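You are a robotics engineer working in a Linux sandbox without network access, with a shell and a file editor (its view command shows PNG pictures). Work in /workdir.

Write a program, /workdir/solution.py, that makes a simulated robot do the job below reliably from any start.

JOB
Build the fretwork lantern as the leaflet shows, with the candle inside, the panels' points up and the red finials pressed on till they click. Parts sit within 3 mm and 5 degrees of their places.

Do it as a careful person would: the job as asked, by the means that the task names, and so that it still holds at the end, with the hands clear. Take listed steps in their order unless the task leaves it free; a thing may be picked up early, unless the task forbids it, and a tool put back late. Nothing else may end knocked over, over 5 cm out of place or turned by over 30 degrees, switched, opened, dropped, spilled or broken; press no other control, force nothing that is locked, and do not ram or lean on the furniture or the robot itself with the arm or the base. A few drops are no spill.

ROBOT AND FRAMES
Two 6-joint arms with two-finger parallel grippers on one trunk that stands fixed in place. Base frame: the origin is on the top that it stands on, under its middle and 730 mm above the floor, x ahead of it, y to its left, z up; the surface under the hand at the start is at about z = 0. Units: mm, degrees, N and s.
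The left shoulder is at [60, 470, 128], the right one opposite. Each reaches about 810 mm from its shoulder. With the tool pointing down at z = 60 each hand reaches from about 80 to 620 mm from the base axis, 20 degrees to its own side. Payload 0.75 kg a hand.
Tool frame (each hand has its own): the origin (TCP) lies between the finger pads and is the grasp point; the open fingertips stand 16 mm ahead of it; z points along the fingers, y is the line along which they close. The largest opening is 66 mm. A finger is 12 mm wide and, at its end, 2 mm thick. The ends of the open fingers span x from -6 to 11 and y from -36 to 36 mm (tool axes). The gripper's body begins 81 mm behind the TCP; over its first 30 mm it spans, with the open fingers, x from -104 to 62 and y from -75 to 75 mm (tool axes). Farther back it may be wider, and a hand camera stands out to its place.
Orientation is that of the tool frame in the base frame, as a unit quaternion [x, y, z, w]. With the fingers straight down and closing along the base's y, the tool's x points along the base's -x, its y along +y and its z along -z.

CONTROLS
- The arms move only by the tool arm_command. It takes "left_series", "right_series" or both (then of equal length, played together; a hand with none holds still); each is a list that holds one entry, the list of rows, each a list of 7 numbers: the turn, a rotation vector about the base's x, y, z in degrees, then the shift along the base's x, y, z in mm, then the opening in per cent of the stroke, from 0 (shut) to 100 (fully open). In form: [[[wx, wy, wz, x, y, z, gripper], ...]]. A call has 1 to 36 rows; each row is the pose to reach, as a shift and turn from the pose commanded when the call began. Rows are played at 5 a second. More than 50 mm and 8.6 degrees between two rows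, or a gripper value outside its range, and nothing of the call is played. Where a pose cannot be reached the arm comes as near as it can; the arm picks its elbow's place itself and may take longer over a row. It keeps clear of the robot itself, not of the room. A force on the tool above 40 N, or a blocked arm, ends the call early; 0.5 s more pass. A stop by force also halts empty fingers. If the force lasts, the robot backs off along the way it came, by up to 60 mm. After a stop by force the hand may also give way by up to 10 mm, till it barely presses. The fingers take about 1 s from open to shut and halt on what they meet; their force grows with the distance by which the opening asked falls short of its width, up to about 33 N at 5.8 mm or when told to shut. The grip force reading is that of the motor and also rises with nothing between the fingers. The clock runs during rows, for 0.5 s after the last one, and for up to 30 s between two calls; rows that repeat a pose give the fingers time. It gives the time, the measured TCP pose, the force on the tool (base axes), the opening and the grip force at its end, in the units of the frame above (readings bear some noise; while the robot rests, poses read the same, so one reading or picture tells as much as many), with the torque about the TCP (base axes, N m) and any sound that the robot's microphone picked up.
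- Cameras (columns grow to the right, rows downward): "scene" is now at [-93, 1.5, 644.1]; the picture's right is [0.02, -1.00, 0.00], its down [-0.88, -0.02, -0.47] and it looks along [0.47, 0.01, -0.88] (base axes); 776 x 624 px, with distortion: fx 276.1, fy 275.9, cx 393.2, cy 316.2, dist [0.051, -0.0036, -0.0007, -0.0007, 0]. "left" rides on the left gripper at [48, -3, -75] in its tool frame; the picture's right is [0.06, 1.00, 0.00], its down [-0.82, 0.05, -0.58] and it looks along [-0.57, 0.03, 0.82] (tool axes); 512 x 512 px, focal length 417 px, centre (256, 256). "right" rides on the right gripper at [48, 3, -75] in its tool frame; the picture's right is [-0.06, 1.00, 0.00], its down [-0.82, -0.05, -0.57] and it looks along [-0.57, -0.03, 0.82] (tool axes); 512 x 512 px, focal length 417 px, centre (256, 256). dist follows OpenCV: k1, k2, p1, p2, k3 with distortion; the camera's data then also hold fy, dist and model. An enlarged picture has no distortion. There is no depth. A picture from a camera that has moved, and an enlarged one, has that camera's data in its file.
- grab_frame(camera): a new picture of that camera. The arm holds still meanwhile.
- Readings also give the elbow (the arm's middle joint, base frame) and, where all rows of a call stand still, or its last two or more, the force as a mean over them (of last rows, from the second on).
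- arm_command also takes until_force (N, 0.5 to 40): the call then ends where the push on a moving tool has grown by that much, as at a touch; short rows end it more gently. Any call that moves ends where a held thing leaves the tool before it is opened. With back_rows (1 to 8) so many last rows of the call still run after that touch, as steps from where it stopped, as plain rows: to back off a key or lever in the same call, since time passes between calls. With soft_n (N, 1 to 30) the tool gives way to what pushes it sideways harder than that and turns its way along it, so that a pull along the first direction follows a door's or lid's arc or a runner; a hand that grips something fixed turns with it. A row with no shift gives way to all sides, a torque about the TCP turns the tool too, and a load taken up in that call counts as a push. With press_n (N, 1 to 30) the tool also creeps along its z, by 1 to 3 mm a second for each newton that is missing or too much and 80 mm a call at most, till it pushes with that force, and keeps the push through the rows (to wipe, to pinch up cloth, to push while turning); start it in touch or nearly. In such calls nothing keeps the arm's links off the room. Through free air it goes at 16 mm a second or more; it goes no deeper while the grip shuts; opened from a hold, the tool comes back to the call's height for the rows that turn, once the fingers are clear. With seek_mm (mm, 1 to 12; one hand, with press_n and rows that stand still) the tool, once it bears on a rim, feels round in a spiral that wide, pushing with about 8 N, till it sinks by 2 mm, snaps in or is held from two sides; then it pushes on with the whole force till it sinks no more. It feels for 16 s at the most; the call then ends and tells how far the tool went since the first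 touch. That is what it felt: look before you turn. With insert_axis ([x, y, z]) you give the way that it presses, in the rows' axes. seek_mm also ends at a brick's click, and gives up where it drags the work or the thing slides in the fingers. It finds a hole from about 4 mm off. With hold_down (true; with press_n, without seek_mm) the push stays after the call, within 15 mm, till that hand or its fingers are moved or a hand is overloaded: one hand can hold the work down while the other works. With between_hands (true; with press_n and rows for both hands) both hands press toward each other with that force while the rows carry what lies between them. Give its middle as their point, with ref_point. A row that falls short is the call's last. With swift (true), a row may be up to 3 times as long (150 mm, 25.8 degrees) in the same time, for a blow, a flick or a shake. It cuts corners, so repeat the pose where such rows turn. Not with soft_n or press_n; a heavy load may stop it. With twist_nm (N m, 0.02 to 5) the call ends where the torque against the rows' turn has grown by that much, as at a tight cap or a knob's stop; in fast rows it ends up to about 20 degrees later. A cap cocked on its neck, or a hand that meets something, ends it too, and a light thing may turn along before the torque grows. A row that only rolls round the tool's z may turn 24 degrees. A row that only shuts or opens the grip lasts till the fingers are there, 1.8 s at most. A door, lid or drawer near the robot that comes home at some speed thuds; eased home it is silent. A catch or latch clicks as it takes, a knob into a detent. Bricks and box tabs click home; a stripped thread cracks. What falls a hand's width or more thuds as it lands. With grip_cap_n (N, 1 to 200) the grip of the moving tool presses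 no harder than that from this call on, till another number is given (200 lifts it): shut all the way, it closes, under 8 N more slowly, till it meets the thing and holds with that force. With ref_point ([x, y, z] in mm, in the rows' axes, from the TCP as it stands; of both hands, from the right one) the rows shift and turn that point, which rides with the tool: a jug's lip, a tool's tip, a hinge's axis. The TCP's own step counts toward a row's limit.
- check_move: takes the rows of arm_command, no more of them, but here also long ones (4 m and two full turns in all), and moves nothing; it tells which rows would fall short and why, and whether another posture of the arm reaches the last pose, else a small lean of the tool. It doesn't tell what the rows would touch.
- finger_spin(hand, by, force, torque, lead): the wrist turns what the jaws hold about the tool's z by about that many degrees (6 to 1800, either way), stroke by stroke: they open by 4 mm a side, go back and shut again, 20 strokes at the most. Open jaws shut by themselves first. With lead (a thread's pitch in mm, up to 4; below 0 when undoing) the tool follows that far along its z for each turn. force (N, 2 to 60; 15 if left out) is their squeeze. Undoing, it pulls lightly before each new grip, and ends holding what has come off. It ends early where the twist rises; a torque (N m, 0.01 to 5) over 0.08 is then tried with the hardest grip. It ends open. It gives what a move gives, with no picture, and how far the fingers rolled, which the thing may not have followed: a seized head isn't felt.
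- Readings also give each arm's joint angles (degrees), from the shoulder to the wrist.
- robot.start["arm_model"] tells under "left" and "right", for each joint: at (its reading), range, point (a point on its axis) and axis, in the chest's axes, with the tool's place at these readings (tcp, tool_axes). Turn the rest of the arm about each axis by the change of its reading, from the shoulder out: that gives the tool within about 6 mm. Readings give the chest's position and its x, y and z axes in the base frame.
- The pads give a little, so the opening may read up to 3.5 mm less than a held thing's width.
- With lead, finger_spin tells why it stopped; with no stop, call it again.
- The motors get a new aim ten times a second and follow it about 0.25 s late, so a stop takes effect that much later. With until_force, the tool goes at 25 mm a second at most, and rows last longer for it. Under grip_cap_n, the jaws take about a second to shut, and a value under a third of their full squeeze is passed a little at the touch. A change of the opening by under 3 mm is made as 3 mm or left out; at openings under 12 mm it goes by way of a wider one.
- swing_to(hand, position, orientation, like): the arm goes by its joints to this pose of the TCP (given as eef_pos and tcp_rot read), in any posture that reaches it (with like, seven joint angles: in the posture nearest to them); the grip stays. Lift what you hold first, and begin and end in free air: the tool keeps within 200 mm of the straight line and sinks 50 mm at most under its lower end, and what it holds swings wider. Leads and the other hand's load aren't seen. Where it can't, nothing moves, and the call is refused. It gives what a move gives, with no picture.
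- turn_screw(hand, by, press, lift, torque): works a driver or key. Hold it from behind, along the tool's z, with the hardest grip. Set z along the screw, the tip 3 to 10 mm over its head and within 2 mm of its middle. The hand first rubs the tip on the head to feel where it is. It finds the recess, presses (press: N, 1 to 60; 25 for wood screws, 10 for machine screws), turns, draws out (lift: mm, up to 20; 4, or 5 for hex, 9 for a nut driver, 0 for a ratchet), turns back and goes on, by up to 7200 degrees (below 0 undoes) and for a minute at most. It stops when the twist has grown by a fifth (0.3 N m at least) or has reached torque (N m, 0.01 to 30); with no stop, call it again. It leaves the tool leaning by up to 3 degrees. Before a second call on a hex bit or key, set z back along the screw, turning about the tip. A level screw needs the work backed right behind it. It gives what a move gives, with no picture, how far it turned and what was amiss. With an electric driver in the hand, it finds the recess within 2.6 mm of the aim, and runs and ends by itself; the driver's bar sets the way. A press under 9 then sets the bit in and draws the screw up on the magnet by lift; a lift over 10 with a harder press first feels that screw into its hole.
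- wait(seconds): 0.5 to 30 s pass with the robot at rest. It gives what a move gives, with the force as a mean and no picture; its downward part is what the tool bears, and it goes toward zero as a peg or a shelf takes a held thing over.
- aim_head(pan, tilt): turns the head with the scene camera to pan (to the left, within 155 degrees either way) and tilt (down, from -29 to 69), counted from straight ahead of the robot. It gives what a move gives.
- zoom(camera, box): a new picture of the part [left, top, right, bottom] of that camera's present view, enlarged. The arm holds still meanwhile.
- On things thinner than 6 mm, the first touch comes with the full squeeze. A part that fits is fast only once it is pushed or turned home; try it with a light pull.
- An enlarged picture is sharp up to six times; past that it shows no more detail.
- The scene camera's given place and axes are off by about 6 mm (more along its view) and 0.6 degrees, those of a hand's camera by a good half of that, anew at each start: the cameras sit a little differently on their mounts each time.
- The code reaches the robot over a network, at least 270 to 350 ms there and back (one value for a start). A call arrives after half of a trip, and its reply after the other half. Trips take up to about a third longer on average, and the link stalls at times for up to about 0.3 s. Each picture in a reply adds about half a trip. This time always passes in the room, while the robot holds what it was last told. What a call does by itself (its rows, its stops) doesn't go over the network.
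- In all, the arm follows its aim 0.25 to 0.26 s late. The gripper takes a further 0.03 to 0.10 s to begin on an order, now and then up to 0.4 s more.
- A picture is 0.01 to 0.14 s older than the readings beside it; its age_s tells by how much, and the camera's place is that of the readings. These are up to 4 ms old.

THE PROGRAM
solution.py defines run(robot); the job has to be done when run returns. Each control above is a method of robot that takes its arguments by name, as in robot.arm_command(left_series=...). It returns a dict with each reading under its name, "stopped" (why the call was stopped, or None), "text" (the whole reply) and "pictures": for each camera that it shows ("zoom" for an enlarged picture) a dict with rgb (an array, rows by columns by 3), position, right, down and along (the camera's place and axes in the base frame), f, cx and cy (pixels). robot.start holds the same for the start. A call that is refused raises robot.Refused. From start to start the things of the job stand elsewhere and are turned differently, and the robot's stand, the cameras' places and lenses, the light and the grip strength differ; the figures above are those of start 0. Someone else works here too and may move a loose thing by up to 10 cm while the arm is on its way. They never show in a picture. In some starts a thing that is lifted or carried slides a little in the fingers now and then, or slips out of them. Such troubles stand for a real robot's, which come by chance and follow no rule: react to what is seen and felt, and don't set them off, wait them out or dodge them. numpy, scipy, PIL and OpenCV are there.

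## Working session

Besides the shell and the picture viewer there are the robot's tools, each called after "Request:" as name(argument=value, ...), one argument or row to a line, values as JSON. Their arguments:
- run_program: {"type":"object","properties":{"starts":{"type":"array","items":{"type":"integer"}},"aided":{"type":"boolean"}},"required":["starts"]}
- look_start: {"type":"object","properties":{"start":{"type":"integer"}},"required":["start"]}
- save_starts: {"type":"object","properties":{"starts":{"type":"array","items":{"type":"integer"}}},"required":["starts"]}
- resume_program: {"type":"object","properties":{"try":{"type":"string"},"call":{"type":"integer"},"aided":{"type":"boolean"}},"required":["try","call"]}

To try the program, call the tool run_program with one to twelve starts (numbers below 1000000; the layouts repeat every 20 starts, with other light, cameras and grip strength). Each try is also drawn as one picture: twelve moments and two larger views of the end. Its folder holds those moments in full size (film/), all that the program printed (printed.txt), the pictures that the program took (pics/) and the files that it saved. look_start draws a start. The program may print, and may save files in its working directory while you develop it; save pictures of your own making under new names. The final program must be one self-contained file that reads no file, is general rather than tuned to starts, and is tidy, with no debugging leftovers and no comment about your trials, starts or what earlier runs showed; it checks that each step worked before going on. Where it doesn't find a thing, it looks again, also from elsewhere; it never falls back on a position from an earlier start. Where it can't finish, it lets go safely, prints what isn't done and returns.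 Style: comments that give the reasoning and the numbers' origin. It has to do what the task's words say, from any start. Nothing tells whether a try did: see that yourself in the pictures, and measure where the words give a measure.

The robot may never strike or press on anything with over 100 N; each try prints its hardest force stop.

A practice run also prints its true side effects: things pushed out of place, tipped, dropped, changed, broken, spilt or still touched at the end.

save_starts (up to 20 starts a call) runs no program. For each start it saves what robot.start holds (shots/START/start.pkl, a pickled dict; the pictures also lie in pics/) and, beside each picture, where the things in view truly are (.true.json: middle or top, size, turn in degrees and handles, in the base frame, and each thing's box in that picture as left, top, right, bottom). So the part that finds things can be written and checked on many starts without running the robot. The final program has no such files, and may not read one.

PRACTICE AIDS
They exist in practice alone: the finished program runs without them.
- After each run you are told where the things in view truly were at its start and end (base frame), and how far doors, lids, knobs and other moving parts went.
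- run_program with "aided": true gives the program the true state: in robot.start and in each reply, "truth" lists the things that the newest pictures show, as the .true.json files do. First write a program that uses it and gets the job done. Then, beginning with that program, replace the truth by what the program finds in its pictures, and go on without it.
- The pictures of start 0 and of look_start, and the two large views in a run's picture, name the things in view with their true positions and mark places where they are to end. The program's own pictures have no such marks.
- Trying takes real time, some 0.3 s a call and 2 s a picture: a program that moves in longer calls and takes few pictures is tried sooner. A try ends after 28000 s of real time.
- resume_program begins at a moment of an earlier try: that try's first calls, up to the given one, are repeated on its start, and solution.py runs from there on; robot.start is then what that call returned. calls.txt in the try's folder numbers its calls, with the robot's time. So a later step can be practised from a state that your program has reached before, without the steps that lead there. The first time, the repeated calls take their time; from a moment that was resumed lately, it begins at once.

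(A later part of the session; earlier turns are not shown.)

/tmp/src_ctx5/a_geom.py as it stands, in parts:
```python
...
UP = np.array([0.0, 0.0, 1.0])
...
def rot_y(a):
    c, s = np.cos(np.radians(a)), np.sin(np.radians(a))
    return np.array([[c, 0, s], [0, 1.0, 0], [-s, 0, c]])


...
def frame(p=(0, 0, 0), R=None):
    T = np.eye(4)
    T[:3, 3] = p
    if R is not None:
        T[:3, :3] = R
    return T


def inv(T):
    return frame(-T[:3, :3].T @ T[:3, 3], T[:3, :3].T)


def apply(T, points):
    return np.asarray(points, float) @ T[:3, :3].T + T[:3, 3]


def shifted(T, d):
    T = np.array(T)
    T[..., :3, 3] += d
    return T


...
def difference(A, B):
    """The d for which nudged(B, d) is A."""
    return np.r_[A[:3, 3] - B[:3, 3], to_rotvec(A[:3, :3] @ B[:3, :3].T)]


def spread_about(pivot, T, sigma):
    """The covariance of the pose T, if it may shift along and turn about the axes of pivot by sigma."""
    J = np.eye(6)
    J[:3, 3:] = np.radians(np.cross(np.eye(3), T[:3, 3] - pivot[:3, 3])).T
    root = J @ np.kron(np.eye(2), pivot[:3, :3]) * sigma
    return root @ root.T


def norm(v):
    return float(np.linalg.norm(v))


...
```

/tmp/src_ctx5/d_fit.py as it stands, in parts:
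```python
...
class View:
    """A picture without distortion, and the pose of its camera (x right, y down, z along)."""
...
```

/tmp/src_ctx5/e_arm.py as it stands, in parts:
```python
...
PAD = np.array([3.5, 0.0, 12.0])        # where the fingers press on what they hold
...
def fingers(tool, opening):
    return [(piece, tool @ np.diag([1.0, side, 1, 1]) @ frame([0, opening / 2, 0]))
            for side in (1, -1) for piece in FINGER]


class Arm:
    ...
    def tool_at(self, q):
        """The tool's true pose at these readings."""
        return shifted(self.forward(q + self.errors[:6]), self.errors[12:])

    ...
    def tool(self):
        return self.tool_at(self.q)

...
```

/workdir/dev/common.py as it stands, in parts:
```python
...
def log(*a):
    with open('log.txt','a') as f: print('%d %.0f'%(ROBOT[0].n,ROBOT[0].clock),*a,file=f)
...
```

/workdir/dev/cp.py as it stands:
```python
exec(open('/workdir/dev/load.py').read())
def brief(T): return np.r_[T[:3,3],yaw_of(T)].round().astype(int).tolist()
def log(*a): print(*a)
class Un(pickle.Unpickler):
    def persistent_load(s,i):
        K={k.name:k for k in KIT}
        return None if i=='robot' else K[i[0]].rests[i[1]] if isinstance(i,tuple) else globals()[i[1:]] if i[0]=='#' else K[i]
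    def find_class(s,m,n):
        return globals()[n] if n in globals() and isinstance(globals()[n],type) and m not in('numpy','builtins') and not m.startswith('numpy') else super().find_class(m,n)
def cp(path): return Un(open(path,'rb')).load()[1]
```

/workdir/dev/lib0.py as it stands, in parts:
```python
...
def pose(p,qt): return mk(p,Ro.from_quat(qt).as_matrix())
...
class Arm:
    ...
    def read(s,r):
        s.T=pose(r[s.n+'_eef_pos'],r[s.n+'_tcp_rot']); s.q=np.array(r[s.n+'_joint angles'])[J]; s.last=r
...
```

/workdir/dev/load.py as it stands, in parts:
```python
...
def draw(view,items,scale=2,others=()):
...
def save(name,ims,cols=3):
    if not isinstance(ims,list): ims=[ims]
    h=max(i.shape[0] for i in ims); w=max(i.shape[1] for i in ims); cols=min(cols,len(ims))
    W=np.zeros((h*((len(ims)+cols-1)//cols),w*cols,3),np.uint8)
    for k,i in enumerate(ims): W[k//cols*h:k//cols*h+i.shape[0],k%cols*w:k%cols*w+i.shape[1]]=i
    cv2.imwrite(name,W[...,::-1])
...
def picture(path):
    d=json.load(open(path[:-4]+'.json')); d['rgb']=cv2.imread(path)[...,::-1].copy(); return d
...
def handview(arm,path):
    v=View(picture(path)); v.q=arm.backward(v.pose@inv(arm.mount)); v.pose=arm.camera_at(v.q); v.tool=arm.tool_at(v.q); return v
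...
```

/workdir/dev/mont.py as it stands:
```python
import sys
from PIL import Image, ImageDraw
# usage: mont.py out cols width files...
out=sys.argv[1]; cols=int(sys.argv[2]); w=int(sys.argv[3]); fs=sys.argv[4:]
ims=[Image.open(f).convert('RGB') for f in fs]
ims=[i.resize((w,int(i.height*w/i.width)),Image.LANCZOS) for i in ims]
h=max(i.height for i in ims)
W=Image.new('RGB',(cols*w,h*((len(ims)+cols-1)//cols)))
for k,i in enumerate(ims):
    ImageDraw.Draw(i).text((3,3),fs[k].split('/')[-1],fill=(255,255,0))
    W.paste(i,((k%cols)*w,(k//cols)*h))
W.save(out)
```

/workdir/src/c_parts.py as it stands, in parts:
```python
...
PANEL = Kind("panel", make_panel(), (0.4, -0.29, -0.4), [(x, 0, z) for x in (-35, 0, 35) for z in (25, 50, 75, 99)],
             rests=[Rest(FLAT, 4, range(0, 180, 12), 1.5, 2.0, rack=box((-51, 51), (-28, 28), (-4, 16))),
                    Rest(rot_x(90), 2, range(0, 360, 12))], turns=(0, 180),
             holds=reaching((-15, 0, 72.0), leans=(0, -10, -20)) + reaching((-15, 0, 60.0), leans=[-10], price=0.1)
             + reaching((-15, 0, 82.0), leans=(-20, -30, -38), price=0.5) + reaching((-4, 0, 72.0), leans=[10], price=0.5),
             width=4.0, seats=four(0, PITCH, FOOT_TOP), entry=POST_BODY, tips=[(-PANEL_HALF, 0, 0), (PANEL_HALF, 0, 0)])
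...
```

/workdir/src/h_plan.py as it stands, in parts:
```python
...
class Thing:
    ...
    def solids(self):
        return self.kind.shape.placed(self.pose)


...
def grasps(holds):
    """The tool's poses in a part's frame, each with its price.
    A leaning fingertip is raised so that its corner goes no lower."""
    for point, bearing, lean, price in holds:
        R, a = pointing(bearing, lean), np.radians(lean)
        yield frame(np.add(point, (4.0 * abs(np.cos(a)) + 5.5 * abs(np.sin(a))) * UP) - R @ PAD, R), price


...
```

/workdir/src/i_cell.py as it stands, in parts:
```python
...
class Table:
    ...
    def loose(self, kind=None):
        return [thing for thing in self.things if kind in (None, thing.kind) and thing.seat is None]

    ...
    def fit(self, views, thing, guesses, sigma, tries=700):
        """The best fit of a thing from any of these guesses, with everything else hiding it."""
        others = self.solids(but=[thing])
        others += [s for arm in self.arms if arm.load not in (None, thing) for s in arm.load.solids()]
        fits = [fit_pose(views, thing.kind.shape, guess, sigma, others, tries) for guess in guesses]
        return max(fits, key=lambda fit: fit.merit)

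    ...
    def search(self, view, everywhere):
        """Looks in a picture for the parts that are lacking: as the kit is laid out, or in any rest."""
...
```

View /tmp/m.png

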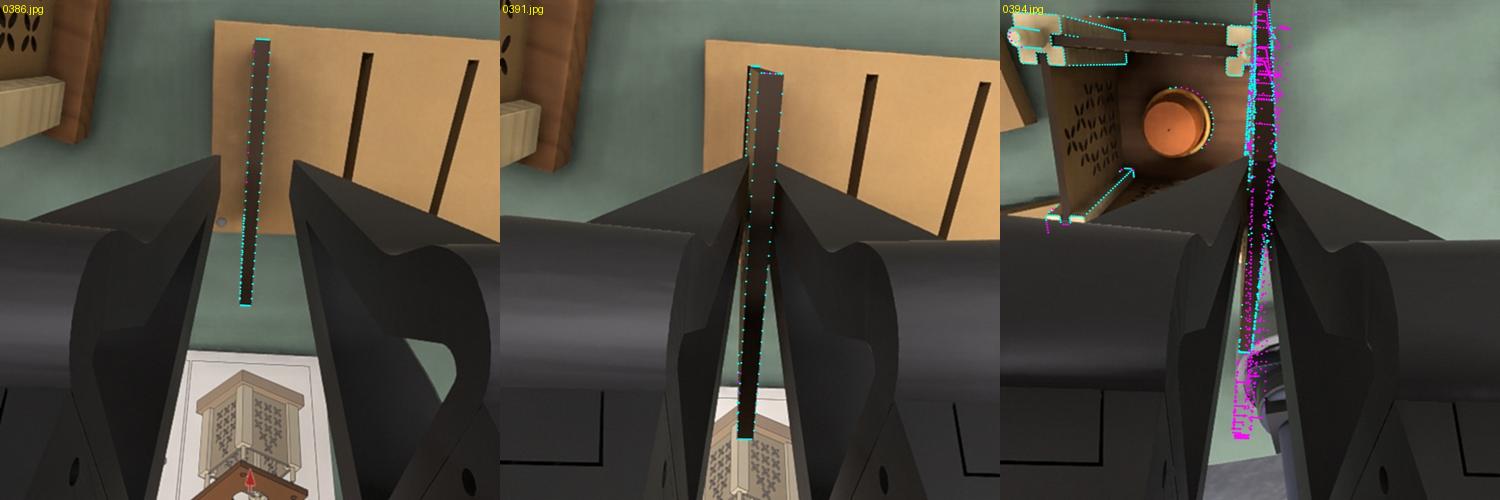

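```bash
cd /workdir && cat > /tmp/a.py <<'E'
import glob,re,numpy as np
np.set_printoptions(precision=1,suppress=True,linewidth=200)
for d in sorted(glob.glob('/workdir/runs/032*')):
    L=open(d+'/log.txt').read().split('\n'); F=[l for l in open(d+'/fits.txt')]
    kind=None; out={}
    for l in L:
        p=l.split()
        if ' lean ' in l: kind=p[2]; lean=p[7]; 
        if ' try 0 ' in l and kind in('panel','post'):
            n=int(p[0]); fs=[f for f in F if f.split()[1]==kind and n-3<=int(f.split()[0])<=n and '[' in f]
            if not fs: continue
            if kind=='post': fs=fs[:4]
            # best support
            f=max(fs,key=lambda f:float(f.split()[2]))
            m=np.array(re.search(r'moved \[([^\]]*)\]',f).group(1).split(),float)
            out.setdefault(kind,[]).append('%4.1f/%4.1f'%(m[2],np.linalg.norm(m[3:5])))
    print(d[-8:],'post',*out.get('post',[]),' panel',*out.get('panel',[]))
E
python3 /tmp/a.py
```

```text
_start10 post -0.2/ 0.4 -0.1/ 0.3  0.3/ 0.5  0.2/ 0.0  panel  0.2/ 0.3  0.1/ 0.6  0.2/ 1.1  0.2/ 0.4
_start13 post  0.1/ 0.1  0.0/ 0.0 -0.2/ 0.6 -0.3/ 0.5  panel -0.1/ 0.2 -0.1/ 0.9 -3.4/ 3.7 -0.6/ 0.7
_start20 post -0.7/ 0.5  0.2/ 0.1 -0.8/ 0.3 -0.1/ 0.1  panel -0.0/ 0.1 -0.2/ 1.1 -0.0/ 0.0 -0.2/ 0.1
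_start21 post -0.3/ 1.0 -0.1/ 0.5 -0.0/ 0.0 -0.0/ 0.0  panel  0.2/ 0.6  0.2/ 0.9 -2.2/ 2.2  0.2/ 0.3
_start25 post -0.5/ 0.9  0.1/ 0.1 -0.4/ 0.7 -0.3/ 0.9  panel -0.2/ 0.5  0.9/ 1.7  0.0/ 0.4 -0.2/ 1.2
_start31 post  4.5/ 0.6 -0.3/ 1.2 -0.4/ 0.3 -0.5/ 0.7  panel -0.0/ 0.2 -1.2/ 1.4  0.9/ 0.9  1.1/ 3.5
_start34 post -0.0/ 0.3  0.0/ 0.2 -0.4/ 0.6  0.1/ 0.3  panel -0.2/ 0.9 -0.6/ 0.8 -0.4/ 1.0  0.6/ 0.3
_start36 post -0.2/ 0.6  0.0/ 1.5 -0.0/ 0.7  0.3/ 0.5  panel  0.3/ 0.8 -0.6/ 0.7 -0.1/ 0.3 -0.7/ 0.4
_start37 post -0.3/ 0.6 -0.5/ 0.2 -0.1/ 1.1 -0.1/ 0.4  panel  0.3/ 0.4 -0.5/ 0.5 -0.5/ 0.9  0.0/ 0.6
_start39 post -0.0/ 0.1 -0.5/ 0.6  0.2/ 0.1 -0.3/ 0.6  panel  0.7/ 1.5 -0.8/ 0.4  0.5/ 0.7 -0.1/ 0.2
2_start6 post  0.0/ 0.1 -0.0/ 0.1 -0.0/ 0.3 -0.1/ 0.4  panel  0.5/ 0.4  0.1/ 1.1 -0.2/ 0.6
2_start8 post  0.5/ 0.7  0.2/ 0.6 10.3/ 0.3 -0.1/ 0.0  panel  0.4/ 0.5  0.2/ 0.6  0.4/ 0.3  0.6/ 1.0
```

```bash
cd /workdir && cat > /tmp/a.py <<'E'
exec(open('/workdir/dev/cp.py').read())
R='/workdir/runs/032_start6/'
j=cp(R+'cp_install9.pkl'); arm=j.arms[0]
print([f for f in os.listdir(R+'pics') if f[:2]=='39'])
v=handview(arm,R+'pics/394_left.png'); v.screens=fingers(v.tool,2.9); arm.q=v.q; arm.opening=2.9
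h=View(picture(R+'pics/395_zoom.png')); h.pose=j.head.pose; h.screens=arm.solids()
thing=j.loose(PANEL)[0]; arm.load=thing
g=[g for g,p in grasps(PANEL.holds)][1]; print(g)
guess=v.tool@inv(g); pad=v.tool@frame(PAD)
t0=time.time(); res=[]
for down in range(0,33,8):
  for a in range(-40,41,10):
    G=shifted(pad@frame(R=rot_y(a))@inv(pad)@guess,-down*UP)
    f=j.fit([v,h],thing,[G],spread_about(pad,G,[4,.6,4,1.2,4,.8]),500)
    res.append((f.merit,f.support,f.count,down,a,difference(inv(pad)@f.pose@inv(guess)@pad,frame()),f))
res.sort(key=lambda r:-r[0]); print(time.time()-t0)
for r in res[:6]: print(*r[:6])
f=res[0][-1]; print(apply(inv(f.pose),pad[:3,3]))
save('/tmp/m.png',[draw(v,[(PANEL.shape,f.pose)],1.3),draw(h,[(PANEL.shape,f.pose)],1.0)])
E
python3 /tmp/a.py
```

```text
['393_zoom.json', '392_left.png', '392_left.json', '393_zoom.png']Traceback (most recent call last):
  File "/tmp/a.py", line 5, in <module>
    v=handview(arm,R+'pics/394_left.png'); v.screens=fingers(v.tool,2.9); arm.q=v.q; arm.opening=2.9
  File "<string>", line 37, in handview
  File "<string>", line 33, in picture
FileNotFoundError: [Errno 2] No such file or directory: '/workdir/runs/032_start6/pics/394_left.json'
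```

View /tmp/m.png

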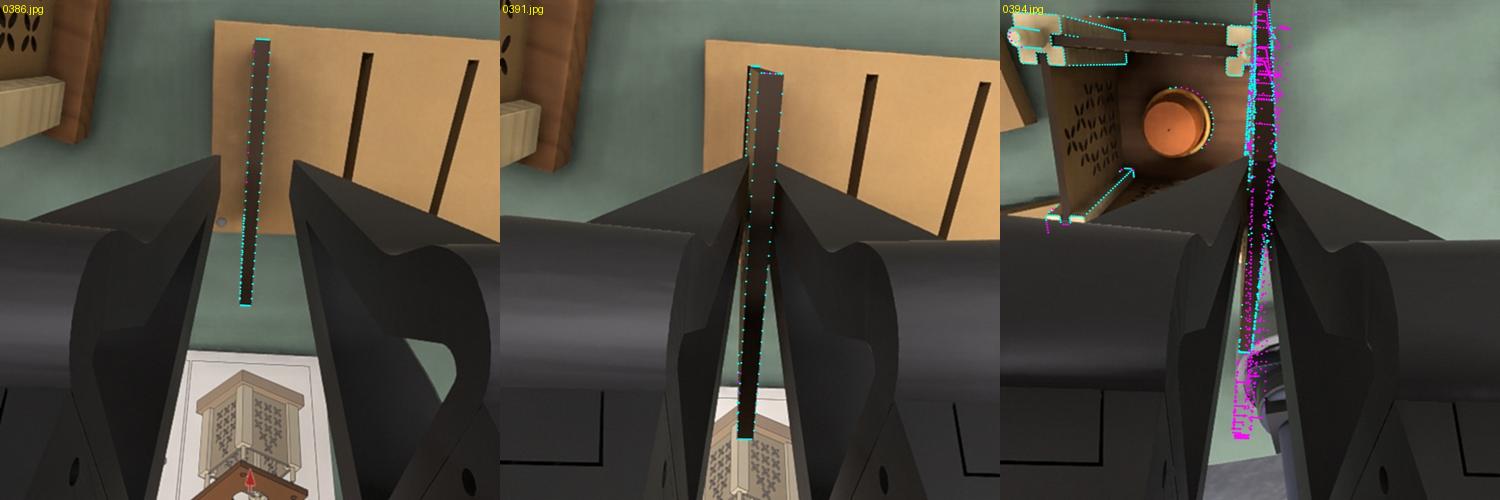

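```bash
cd /workdir && sed -i 's/394_left/392_left/; s/395_zoom/393_zoom/' /tmp/a.py && python3 /tmp/a.py
```

```text
['393_zoom.json', '392_left.png', '392_left.json', '393_zoom.png']
[[-0.98  0.   -0.17 -9.47]
 [ 0.    1.    0.    0.  ]
 [ 0.17  0.   -0.98 88.1 ]
 [ 0.    0.    0.    1.  ]]
2.4185450077056885
155.00000000000003 0.9817073170731707 164 0 -10 [-0.49 -0.33  0.51 -0.19 -1.05 -0.22]
155.00000000000003 0.9817073170731707 164 0 0 [-0.47 -0.34  0.49 -0.18 -1.03 -0.22]
155.00000000000003 0.9817073170731707 164 0 10 [-0.45 -0.34  0.48 -0.16 -1.   -0.22]
155.00000000000003 0.9817073170731707 164 8 0 [-0.48 -0.33  0.5  -0.18 -1.03 -0.22]
155.00000000000003 0.9817073170731707 164 8 10 [-0.46 -0.34  0.5  -0.17 -1.01 -0.22]
152.0 0.975609756097561 164 8 -10 [-0.49 -0.33  0.52 -0.19 -1.06 -0.22]
[-15.38   0.33  77.49]
```

View /tmp/m.png

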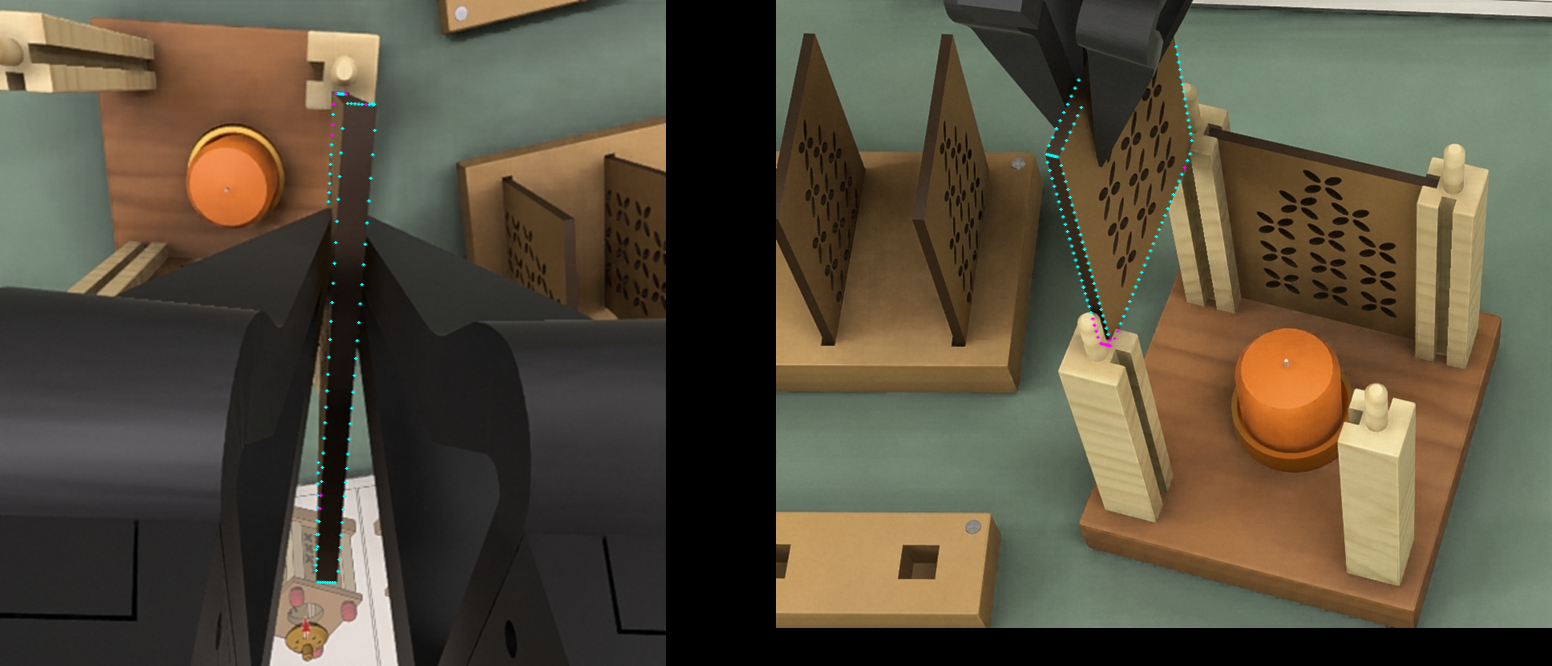

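```bash
cd /workdir && cat >> dev/cp.py <<'E'
def pic(R,n):
    a=cv2.imread(R+'fit/%04d.jpg'%n); s=lambda im:cv2.resize(im,(32,32),interpolation=cv2.INTER_AREA).astype(float)
    fs=sorted(glob.glob(R+'pics/*.png')); fs=[f for f in fs if n-20<int(f.split('/')[-1].split('_')[0])<n*1.4+20]
    return min(fs,key=lambda f:np.abs(s(cv2.imread(f))-s(a)).mean())
E
sed -i "s/R+'pics\/392_left.png'/pic(R,394)/; s/R+'pics\/393_zoom.png'/pic(R,395)/" /tmp/a.py && python3 /tmp/a.py
```

```text
['393_zoom.json', '392_left.png', '392_left.json', '393_zoom.png']
[[-0.98  0.   -0.17 -9.47]
 [ 0.    1.    0.    0.  ]
 [ 0.17  0.   -0.98 88.1 ]
 [ 0.    0.    0.    1.  ]]
2.4099843502044678
111.99999999999997 0.9090909090909091 154 8 30 [ 0.03 -0.52  9.25  0.23 26.75 -0.1 ]
109.00000000000001 0.9025974025974026 154 0 20 [ 0.03 -0.52  9.23  0.22 26.74 -0.1 ]
109.00000000000001 0.9025974025974026 154 0 30 [ 0.03 -0.52  9.24  0.22 26.74 -0.11]
109.00000000000001 0.9025974025974026 154 8 20 [ 0.03 -0.52  9.25  0.22 26.75 -0.1 ]
109.00000000000001 0.9025974025974026 154 16 20 [ 0.03 -0.52  9.26  0.22 26.75 -0.1 ]
109.00000000000001 0.9025974025974026 154 16 30 [ 0.02 -0.52  9.27  0.22 26.76 -0.11]
[-17.64   0.49  85.76]
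```

View /tmp/m.png

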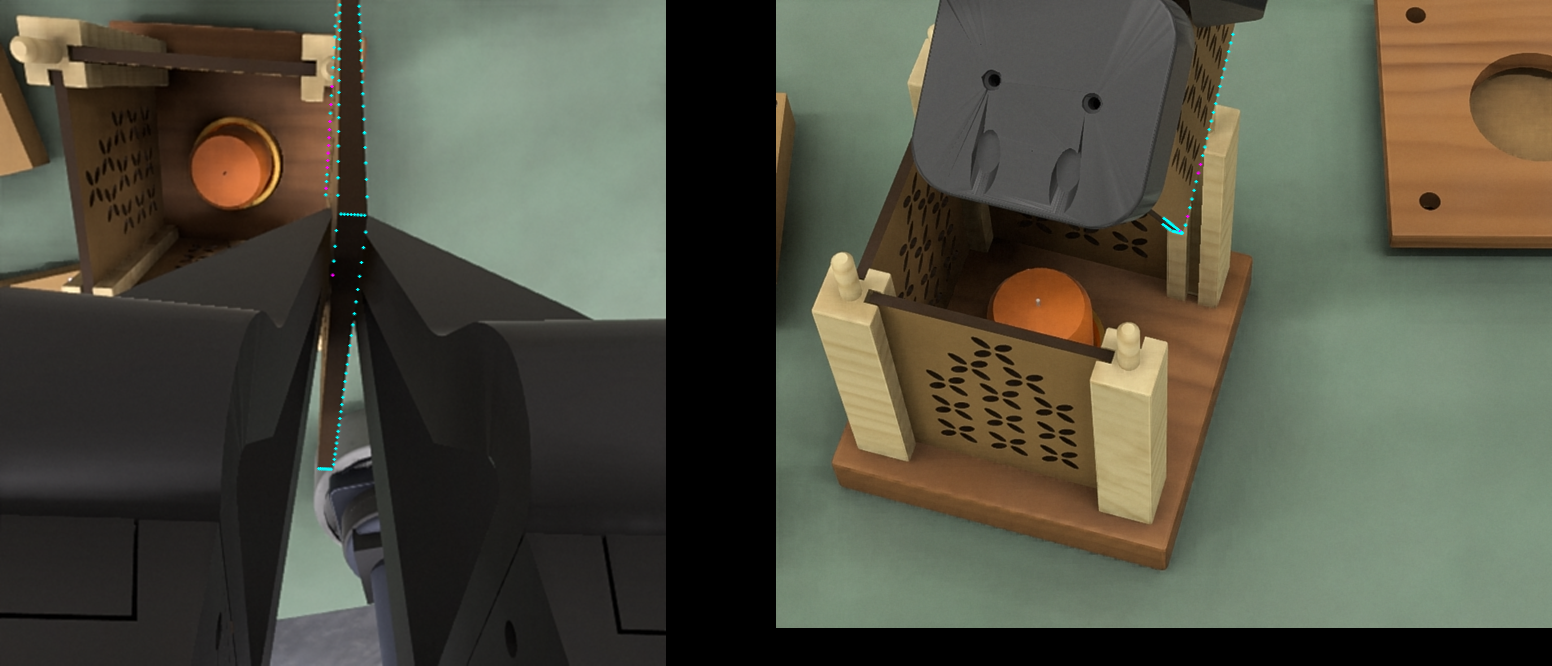

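```bash
cd /workdir && dev/lg 032 37 105 140 | cut -c1-150; echo; dev/lg 032 37 215 275| cut -c1-150; echo; dev/lg 030 17 85 118| cut -c1-150; echo; dev/lg 032 8 385 430| cut -c1-150; echo; dev/lg 032 31 305 345| cut -c1-150
```

```text
113 296 calibrated [265.6, 31.5, 0.3, 0.0, 0.0, -29.9] [0.32 -0.09 -0.46 -0.15 -0.15 -0.05] [13, 12] [0.08 0.06 -0.01 -1.46 -0.66 -1.96 -0.36 -0.61 -2
113 296 cup direct left 0.7 lean 0 [379.0, 16.2, -0.1, -0.4, 0.1, -60.0] [265.6, 31.5, 19.0, 0.0, 0.0, -59.9]
115 304 seen 0.97 [-1.11 -0.41 -0.35 -0.2 -0.3 0. ]
120 313 hold [-1.13 0.01 0.01 -0.13 0.14 -0.09] 44.0
123 318 try 0 miss [1.08 1.98 6.98] 7.0 turn [0.25 0.11 0.1 ] F [0.6, 0.0, -0.9] reg [0.05 -0.28 0.19]
129 328 try 1 miss [1.74 -0.45 -0.41] -0.4 turn [-0.19 -0.27 0.24] F [-1.1, 1.3, 0.0] reg [-0.17 -0.48 0.02]
136 341 try 2 miss [-0.62 -0.07 -0.4 ] -0.4 turn [-0.25 -0.31 0.02] F [-0.7, 1.3, -1.2] reg [-0.1 -0.2 0.03]

218 483 try 14 miss [0.47 0.93 -1.24] -1.2 turn [0.19 -0.01 -0.06] F [-1.3, 1.9, -0.5] reg [-0.29 -0.45 0.22]
223 492 try 15 miss [0.27 0.1 -1.22] -1.2 turn [-0.22 -0.09 0.06] F [-0.2, 1.1, -0.7] reg [-0.14 -0.47 0.09]
228 504 TROUBLE the cup won't go into its place
238 512 gone finial [113.9, 4.7, -0.3, -0.1, -0.4, 0.0] 0.6923076923076923 91
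241 526 try 0 miss [-5.96 3.29 0.38] 0.4 turn [1.02 0.48 -0.18] F [-1.1, 1.4, -1.4] reg [0.09 -0.42 0.16]
247 536 try 1 miss [-0.58 0.63 -2.39] -2.4 turn [-0.21 -0.17 -0.21] F [0.1, 0.4, -0.6] reg [-0.29 -0.47 0.21]
248 540 lower 0 3.0 [0.72 -1.74 0.95 -0.37 -0.14 -0.06] [-0.4, 1.6, 2.4]
252 544 left at 0.94 231 [0.59 -0.53 -0.35 -0.04 0.25 -0. ] 2
252 544 candle direct left 0.0 lean 0 [378.9, 100.7, -0.2, 0.3, -0.6, -90.0] [265.9, 32.6, 20.2, 0.0, 0.0, -59.9]
254 549 seen 0.96 [-0.9 -0.39 0.38 -0.1 0.48 -0. ]
261 562 hold [0.27 -0.15 2.28 0.34 0.08 -0.22] 36.0
264 567 try 0 miss [-1.42 0.82 10.25] 10.2 turn [0.01 0.21 -0.16] F [0.5, -1.0, 0.1] reg [-0.41 -0.29 0.21]
270 577 try 1 miss [0.88 0.81 -4.33] -4.3 turn [0.41 0.12 0. ] F [1.0, -1.4, -0.5] reg [-0.11 -0.31 0.26]
271 581 lower 0 3.0 [0.97 -1.51 -0.64 -0.12 -0.14 -0.03] [-0.7, 0.6, 3.8]
275 585 left at 0.73 165 [1.13 0.39 0.05 -0.18 0.18 -0. ] 2
275 585 left at 0.59 51 [0.89 0.13 0.46 -0.3 0.02 -0. ] 1
275 585 left at 0.78 113 [1.01 0.46 0.08 -0.04 0.42 -0. ] 1
275 585 post direct left 0.0 lean 0 [173.6, 228.4, 19.9, 0.6, -0.7, -89.6] [328.7, 49.6, 22.0, 0.0, 0.0, -29.9]

90 231 hold [-1.79 0.61 -3.41 -0.57 -0.27 -0.04] 44.2
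93 236 try 0 miss [-2.32 0.46 11.98] 12.0 turn [-0.13 0.14 -0.41] F [0.6, 0.0, -0.7] reg [0.19 -0.07 -0.03]
99 246 try 1 miss [-0.64 -3.58 -0.36] -0.4 turn [-0.74 -0.12 -0.16] F [-0.2, -0.1, 3.7] reg [0.04 -0.25 -0.17]
106 259 try 2 miss [-0.88 -0.1 -2.3 ] -2.3 turn [-0.35 -0. 0.23] F [-0.6, 1.3, 0.1] reg [0.03 0.05 -0.09]
107 262 lower 0 3.0 [1.13 -1.29 2.73 -0.55 -0.31 0.13] [-0.6, 2.9, 4.0]
109 262 looked 2.5
110 266 lower 0 8.0 [1.2 -1.5 2.54 -0.58 -0.48 -0.04] [-3.2, 5.0, 8.8]
112 266 looked 2.3
113 270 lower 0 14.0 [1.44 -1.92 2.44 -0.88 -0.69 -0.03] [-2.8, 5.6, 14.6]
115 270 looked 2.3
115 270 TROUBLE the cup sticks on its way in

387 880 try 1 miss [1.57 1.17 1.68] 2.5 turn [0.61 -0.52 -0.05] F [-0.6, 0.3, 0.2] reg [0. -0. 0.]
394 893 try 2 miss [-0.32 0.32 -2.3 ] -2.1 turn [0.24 -0.02 0.04] F [-0.6, -1.6, -1.1] reg [0. 0. 0.]
395 898 lower 0 3.0 [2. 1.68 2.55 0.66 -0.27 -0.18] [0.4, 2.6, 5.8]
397 898 looked 2.9
398 902 lower 0 8.0 [0.35 2.25 4.66 1.47 -0.34 -0.11] [-1.2, -1.1, 3.9]
400 902 looked 4.4
401 908 lower 0 14.0 [-0.72 3.15 5.28 1.98 -0.46 0.22] [-2.0, -3.8, 9.8]
403 908 SLID 1.0 [1.74 -0.81 -2.48 0.19 -0.4 0.41]
403 908 looked 2.3
403 908 TROUBLE the roof sticks on its way in
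416 931 try 0 miss [-1.73 3.13 1.24] 2.2 turn [-0.68 -0.45 0.43] F [2.0, 3.3, 2.5] reg [0. 0. 0.]
422 942 try 1 miss [0.42 0.31 -3.48] -3.3 turn [0.19 -0.12 0.08] F [1.7, 3.1, -0.2] reg [0. -0. 0.]
423 947 lower 0 3.0 [-0.54 -0.45 1.15 0.11 0.12 -0.03] [-0.2, -1.4, 1.1]
427 951 left at 0.83 220 [-0.26 -0.17 0.83 -0.09 0.33 0.14] 2
427 951 finial direct right 0.4 lean 0 [264.4, -254.1, -0.4, -0.5, 0.1, 60.0] [282.3, -12.4, 138.8, 0.0, 0.0, 59.7]
429 959 seen 0.99 [-0.36 0.48 -0.6 -0.25 -0.2 -0. ]

307 679 left at 0.83 82 [0.17 -0.07 -1.05 -0.24 0.13 -0.34] 2
307 679 panel direct left 0.3 lean 10 [396.1, 118.2, 5.5, 1.3, 4.0, 0.6] [206.3, 176.8, 22.0, -0.0, -0.0, -105.0]
309 686 seen 1.0 [4.26 1.98 0.73 0.84 -0.18 -0.36]
311 692 TROUBLE the fingers can't get round the panel
321 701 panel direct left 0.4 lean 10 [400.3, 120.2, 6.3, 2.1, 3.8, 0.2] [206.3, 176.8, 22.0, -0.0, -0.0, -105.0]
323 710 seen 1.0 [-0.22 0.64 0. 0.39 0.2 0.08]
329 722 hold [2.52 -0.6 -0.68 -0.19 0.68 -0.48] 2.8
332 729 SLID 0.92 [-0.67 -3.45 -2.52 -4.43 1.34 -0.28]
332 729 try 0 miss [-3.2 -9.47 33.83] 37.6 turn [-5.25 1.12 -0.43] F [0.9, 0.0, -0.1] reg [1.02 0.47 1.53]
340 745 try 1 miss [-0.04 1.49 -6.06] -5.7 turn [0.55 0.19 -0.12] F [-0.5, 0.5, -1.7] reg [0.57 0.49 1.08]
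341 749 lower 85 0.0 [-1.38 1.71 83. 0.63 0.21 -0.22] [-0.4, 0.1, -1.1]
342 753 lower 57 0.0 [-0.89 1.12 54.97 0.48 0.11 0.03] [0.0, 0.1, -0.5]
343 756 lower 29 0.0 [-0.25 0.94 27.94 0.33 -0.09 0. ] [0.3, 0.7, -0.8]
344 760 lower 0 3.0 [0.23 1.02 -0.98 0.34 -0.12 0.02] [-1.3, 2.2, 3.5]
```

```bash
cd /workdir && dev/lg 032 37 136 215 | cut -c1-110; awk '$1>=206 && $1<=222' runs/032_start37/plays.txt | cut -c1-150;  python3 dev/mont.py /tmp/m.png 2 600 runs/032_start37/fit/0222.jpg runs/032_start37/fit/0223.jpg
```

```text
136 341 try 2 miss [-0.62 -0.07 -0.4 ] -0.4 turn [-0.25 -0.31 0.02] F [-0.7, 1.3, -1.2] reg [-0.1 -0.2 0.03]
143 353 try 3 miss [0.24 -0.29 -0.64] -0.6 turn [-0.47 -0.06 0.13] F [0.0, -0.4, -0.9] reg [-0.23 -0.35 0.15]
150 365 try 4 miss [0.24 -0.28 -0.04] -0.0 turn [-0.53 -0.11 0.11] F [-0.5, 0.6, -0.5] reg [-0.28 -0.57 0.05]
157 378 try 5 miss [0.46 -0.61 0.2 ] 0.2 turn [-0.66 -0.32 0.07] F [0.5, -1.8, 0.4] reg [-0.28 -0.48 0.18]
164 390 try 6 miss [-0.24 0.72 -1.86] -1.9 turn [-0.35 -0.15 -0.1 ] F [0.9, -0.2, -1.0] reg [-0.38 -0.27 0.08]
171 402 try 7 miss [-0.17 1.33 -0.82] -0.8 turn [-0.22 -0.19 -0. ] F [-0.2, 0.7, -1.3] reg [-0.15 -0.28 0.11]
178 414 try 8 miss [0.15 -0.44 -0.9 ] -0.9 turn [-0.52 -0.07 0.04] F [-0.1, 0.0, 0.1] reg [-0.04 -0.45 0.02]
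185 426 try 9 miss [0.25 -0.81 1.4 ] 1.4 turn [-0.19 0.1 -0.01] F [-1.8, 2.7, -1.7] reg [-0.19 -0.46 0.14]
192 438 try 10 miss [-0.65 1.32 -0.9 ] -0.9 turn [-0.21 -0.15 -0.12] F [-0.7, 2.5, -1.1] reg [-0.15 -0.54 0.14
197 447 try 11 miss [0.33 0.58 0.14] 0.1 turn [-0.36 -0.17 0.02] F [-0.6, 0.3, 0.5] reg [-0.17 -0.23 0.24]
204 459 try 12 miss [-1.05 0.2 -1.18] -1.2 turn [-0.14 -0.18 -0. ] F [-1.1, -0.2, -0.4] reg [-0.23 -0.31 0.15]
211 471 try 13 miss [0.64 -0.16 -1.44] -1.4 turn [-0.34 -0.09 0.07] F [0.3, -0.2, -1.3] reg [-0.26 -0.35 0.07]
206 -1 64.355 29.421 79.646 1.541 69.112 6.364 64.353 30.834 80.078 1.4 68.8 6.3 1.7 -2.5 0.0 0.03 0.0 0.05
207 -1 64.335 29.421 79.687 1.547 69.159 6.364 64.289 30.77 80.559 1.5 69.2 6.3 -1.0 -0.7 -1.3 0.02 0.07 0.02
208 -1 64.333 29.421 79.594 1.542 69.136 6.364 64.283 30.806 80.225 1.3 69.0 6.3 -0.1 -0.3 -1.0 -0.04 0.0 0.03
209 -1 64.333 30.128 80.317 1.56 67.717 6.364 64.265 31.188 81.023 1.5 67.6 6.3 0.3 -0.2 -1.3 0.04 0.03 0.0
212 -1 64.244 29.3 80.34 1.618 68.138 6.309 64.247 30.899 80.789 1.6 68.3 6.3 -0.7 0.4 -0.7 -0.05 0.03 0.02
213 -1 64.373 29.328 79.763 1.528 69.034 6.393 64.411 30.845 79.915 1.4 69.2 6.3 0.2 -0.3 -0.9 -0.03 -0.04 0.01
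214 -1 64.345 29.294 79.892 1.531 68.992 6.4 64.378 30.837 80.318 1.4 68.9 6.5 0.1 -1.4 -1.4 0.03 -0.04 0.0
215 -1 64.33 29.265 79.914 1.533 69.001 6.363 64.278 30.772 80.312 1.5 69.7 6.3 -0.8 1.3 -1.7 0.0 0.02 -0.02
216 -1 64.339 29.964 80.656 1.523 67.454 6.37 64.298 31.227 80.934 1.4 68.0 6.3 -1.3 1.9 -0.5 -0.05 0.02 -0.02
219 -1 64.254 29.288 80.34 1.438 68.481 6.285 64.337 31.052 80.456 1.3 68.6 6.3 1.0 -1.9 -0.2 0.01 0.01 0.02
220 -1 64.379 29.212 80.016 1.521 68.723 6.414 64.339 30.614 80.481 1.5 68.8 6.5 -0.1 0.2 -0.3 -0.02 -0.02 0.03
221 -1 64.379 29.94 80.738 1.512 67.289 6.39 64.314 31.097 81.119 1.4 67.5 6.4 -0.2 1.1 -0.7 -0.02 -0.01 0.0
```

View /tmp/m.png

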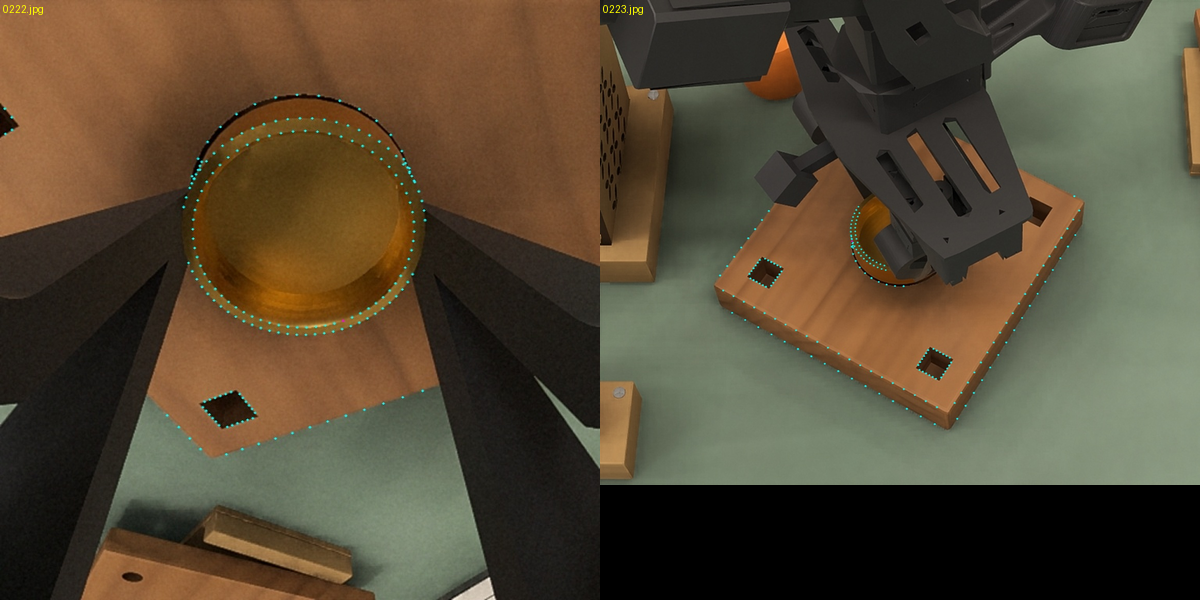

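```bash
cd /workdir && awk '$1>=307 && $1<=313 || $1>=321 && $1<=327' runs/032_start31/plays.txt | cut -c1-150; cat > /tmp/a.py <<'E'
exec(open('/workdir/dev/cp.py').read())
R='/workdir/runs/032_start31/'
j=cp(R+'cp_install7.pkl'); arm=j.arms[0]; print(arm.droop,arm.band)
for l in open(R+'plays.txt'):
    p=np.array(l.split(),float)
    if 307<=p[0]<=313 or 321<=p[0]<=327: print(int(p[0]),brief(arm.tool_at(p[8:14])),p[8:14]-p[2:8],p[14:17])
E
python3 /tmp/a.py
```

```text
308 -1 43.435 37.505 50.503 6.881 102.496 41.364 43.448 37.765 51.769 6.8 102.0 41.6 -0.5 0.4 0.2 -0.01 0.01 0.0
310 -1 43.766 38.167 52.915 6.053 99.977 40.838 43.776 39.331 53.526 6.1 99.7 40.9 -1.0 1.2 -1.3 -0.02 0.01 0.01
311 -1 44.141 36.985 59.174 5.996 94.712 40.577 44.155 39.019 59.167 5.7 94.9 40.8 3.0 -4.0 0.0 0.02 0.01 0.02
312 -1 44.142 37.465 58.962 5.836 94.969 40.605 44.155 38.724 59.488 5.9 95.2 40.8 -1.4 1.3 -0.1 -0.02 -0.01 0.07
313 1 13.303 -31.661 111.653 -3.173 99.92 11.046 13.579 -31.637 112.461 -3.4 99.8 11.2 0.2 -0.6 0.3 0.0 -0.01 0.0
322 -1 43.134 39.277 47.941 6.131 104.294 40.949 43.296 39.777 48.785 6.2 103.9 41.0 -0.3 0.9 -0.1 0.01 -0.02 0.02
324 -1 43.661 38.366 54.978 5.795 98.231 40.908 43.729 39.674 56.075 5.9 97.8 41.0 -0.3 0.1 -0.5 -0.04 -0.04 0.03
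325 -1 44.112 37.203 60.329 5.776 93.242 40.576 44.185 38.903 60.622 5.8 93.2 40.5 2.8 -0.7 -0.1 -0.03 -0.01 -0.04
326 -1 44.13 36.8 60.863 5.793 93.069 40.671 44.191 38.529 61.095 5.8 93.1 40.5 0.8 -0.7 0.5 0.01 0.04 0.0
327 -1 44.118 36.907 60.713 5.766 93.225 40.572 44.183 38.487 61.143 5.8 92.9 40.5 2.0 -0.7 -0.2 0.03 0.03 0.02
[ 0.14  0.52  0.53 -0.24  0.05  0.05] [0.18 0.36 0.46 0.08 0.17 0.32]
308 [403, 116, 138, -9] [ 0.01  0.26  1.27 -0.08 -0.5   0.24] [-0.5  0.4  0.2]
310 [404, 115, 114, -18] [ 0.01  1.16  0.61  0.05 -0.28  0.06] [-1.   1.2 -1.3]
311 [398, 117, 88, -23] [ 0.01  2.03 -0.01 -0.3   0.19  0.22] [ 3. -4.  0.]
312 [396, 118, 90, -23] [0.01 1.26 0.53 0.06 0.23 0.2 ] [-1.4  1.3 -0.1]
313 [246, 435, 262, 148] [ 0.28  0.02  0.81 -0.23 -0.12  0.15] [ 0.2 -0.6  0.3]
322 [408, 116, 135, -17] [ 0.16  0.5   0.84  0.07 -0.39  0.05] [-0.3  0.9 -0.1]
324 [402, 118, 99, -23] [ 0.07  1.31  1.1   0.11 -0.43  0.09] [-0.3  0.1 -0.5]
325 [397, 117, 81, -21] [ 0.07  1.7   0.29  0.02 -0.04 -0.08] [ 2.8 -0.7 -0.1]
326 [396, 118, 82, -21] [ 0.06  1.73  0.23  0.01  0.03 -0.17] [ 0.8 -0.7  0.5]
327 [397, 117, 82, -20] [ 0.06  1.58  0.43  0.03 -0.32 -0.07] [ 2.  -0.7 -0.2]
```

```bash
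cd /workdir && cp -r src /tmp/src_ctx6 && grep -n "^def \|^class \|^import\|^from\|^[A-Z_]* = " src/a_geom.py src/b_shape.py src/f_calib.py; sed -n '/^def pointing/,/^def /p;/^def upright/,/^def /p;/^def spread_about/,/^def /p;/^def apart/,/^def /p' src/a_geom.py; sed -n '/^class Solid/,/^def box/p;/^def hidden/,/^class /p' src/b_shape.py; cat dev/ed.py dev/mockall
```

```text
src/a_geom.py:1:import itertools
src/a_geom.py:3:import cv2
src/a_geom.py:4:import numpy as np
src/a_geom.py:5:from scipy.sparse.csgraph import dijkstra
src/a_geom.py:6:from scipy.spatial import ConvexHull
src/a_geom.py:7:from scipy.spatial.transform import Rotation
src/a_geom.py:12:UP = np.array([0.0, 0.0, 1.0])
src/a_geom.py:15:def rot_x(a):
src/a_geom.py:20:def rot_y(a):
src/a_geom.py:25:def rot_z(a):
src/a_geom.py:30:def from_rotvec(v):
src/a_geom.py:34:def to_rotvec(R):
src/a_geom.py:38:def frame(p=(0, 0, 0), R=None):
src/a_geom.py:46:def inv(T):
src/a_geom.py:50:def apply(T, points):
src/a_geom.py:54:def shifted(T, d):
src/a_geom.py:60:def nudged(T, d):
src/a_geom.py:65:def difference(A, B):
src/a_geom.py:70:def spread_about(pivot, T, sigma):
src/a_geom.py:78:def norm(v):
src/a_geom.py:82:def lengths(v):
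src/a_geom.py:86:def unit(v):
src/a_geom.py:90:def wrap(a, period=360.0):
src/a_geom.py:94:def yaw_of(T):
src/a_geom.py:98:def tilt_of(T):
src/a_geom.py:102:def upright(T):
src/a_geom.py:107:def apart(A, B):
src/a_geom.py:112:def pointing(yaw, lean=0.0, roll=0.0):
src/b_shape.py:5:class Solid:
src/b_shape.py:38:def box(x, y, z):
src/b_shape.py:42:def ring(radius, z, centre=(0, 0), n=12):
src/b_shape.py:47:class Shape:
src/b_shape.py:112:def outline_of(profile, creases, step, eye):
src/b_shape.py:138:def hidden(eye, points, solids, margin):
src/b_shape.py:146:def square(half, centre=(0, 0)):
src/f_calib.py:7:class Calibration:
def spread_about(pivot, T, sigma):
    """The covariance of the pose T, if it may shift along and turn about the axes of pivot by sigma."""
    J = np.eye(6)
    J[:3, 3:] = np.radians(np.cross(np.eye(3), T[:3, 3] - pivot[:3, 3])).T
    root = J @ np.kron(np.eye(2), pivot[:3, :3]) * sigma
    return root @ root.T


def norm(v):
def upright(T):
    """T with its tilt taken out."""
    return frame(T[:3, 3], rot_z(yaw_of(T)))


def apart(A, B):
def apart(A, B):
    """How far two poses are from each other over the table."""
    return norm(A[:2, 3] - B[:2, 3])


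def pointing(yaw, lean=0.0, roll=0.0):
def pointing(yaw, lean=0.0, roll=0.0):
    """Tool axes with the fingers down and the hand's camera looking towards the bearing yaw;
    with lean the fingers point ahead along that bearing."""
    return rot_z(yaw) @ rot_y(-lean) @ rot_x(roll) @ np.diag([-1.0, 1.0, -1.0])

class Solid:
    """A convex body, given by its corners."""

    def __init__(self, corners):
        self.corners = np.asarray(corners, float)
        hull = ConvexHull(self.corners)
        self.planes = hull.equations[np.unique(hull.equations.round(4), axis=0, return_index=True)[1]]
        self.triangles = self.corners[hull.simplices]

    def surface(self, step):
        """Points all over the body's faces, about step apart, and its corners."""
        points = []
        for a, b, c in self.triangles:
            n = int(np.ceil(1.5 * lengths([a - b, b - c, c - a]).max() / step))
            points += [a + (i * (b - a) + j * (c - a)) / n for i in range(n + 1) for j in range(n + 1 - i)]
        points = np.array(points)
        return np.vstack([self.corners, points[np.unique(np.round(points / step), axis=0, return_index=True)[1]]])

    def hides(self, eye, points, margin):
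        """Which points lie behind the body, grown by margin, as seen from eye."""
        start = self.planes[:, :3] @ eye + self.planes[:, 3] - margin
        slope = (points - eye) @ self.planes[:, :3].T
        slope[np.abs(slope) < 1e-9] = 1e-9
        t = -start / slope
        enter = np.where(slope < 0, t, 0).max(axis=1)
        leave = np.where(slope > 0, t, 1).min(axis=1)
        return (enter < leave) & (enter < 1)

    def distance(self, points):
        """A lower bound on each point's distance from the body; below zero inside."""
        return (points @ self.planes[:, :3].T + self.planes[:, 3]).max(axis=1)


def box(x, y, z):
def hidden(eye, points, solids, margin):
    out = np.zeros(len(points), bool)
    for solid, T in solids:
        back = inv(T)
        out |= solid.hides(apply(back, eye), apply(back, points), margin)
    return out


def square(half, centre=(0, 0)):
    return [(centre[0] + half * i, centre[1] + half * j) for i, j in ((1, 1), (-1, 1), (-1, -1), (1, -1))]

import re
def sub(f,a,b,n=1):
    p='/workdir/'+(f if '/' in f else 'src/'+f); s=open(p).read()
    assert s.count(a)>=1,(f,a)
    assert n is None or s.count(a)==n,(f,a,s.count(a))
    open(p,'w').write(s.replace(a,b))
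def swap(f,name,text):
    """replace the def called name (with its body) by text"""
    p='/workdir/'+(f if '/' in f else 'src/'+f); L=open(p).read().split('\n')
    i=[k for k,l in enumerate(L) if re.match(r'\s*def %s\('%name,l)]; assert len(i)==1,(name,i); i=i[0]
    ind=len(L[i])-len(L[i].lstrip()); j=i+1
    while j<len(L) and (not L[j].strip() or len(L[j])-len(L[j].lstrip())>ind): j+=1
    while not L[j-1].strip(): j-=1
    if not text.strip():
        while j<len(L) and not L[j].strip(): j+=1
    open(p,'w').write('\n'.join(L[:i]+(text.strip('\n').split('\n') if text.strip() else [])+L[j:]))
#!/bin/bash
cd /workdir; (OMP_NUM_THREADS=1 python3 dev/mock.py 0 1 2 3 4 5 6 7 8 9 > /tmp/m1.txt 2>&1 &  OMP_NUM_THREADS=1 python3 dev/mock.py 10 11 12 13 14 15 16 17 18 19 > /tmp/m2.txt 2>&1; wait); cat /tmp/m1.txt /tmp/m2.txt
```

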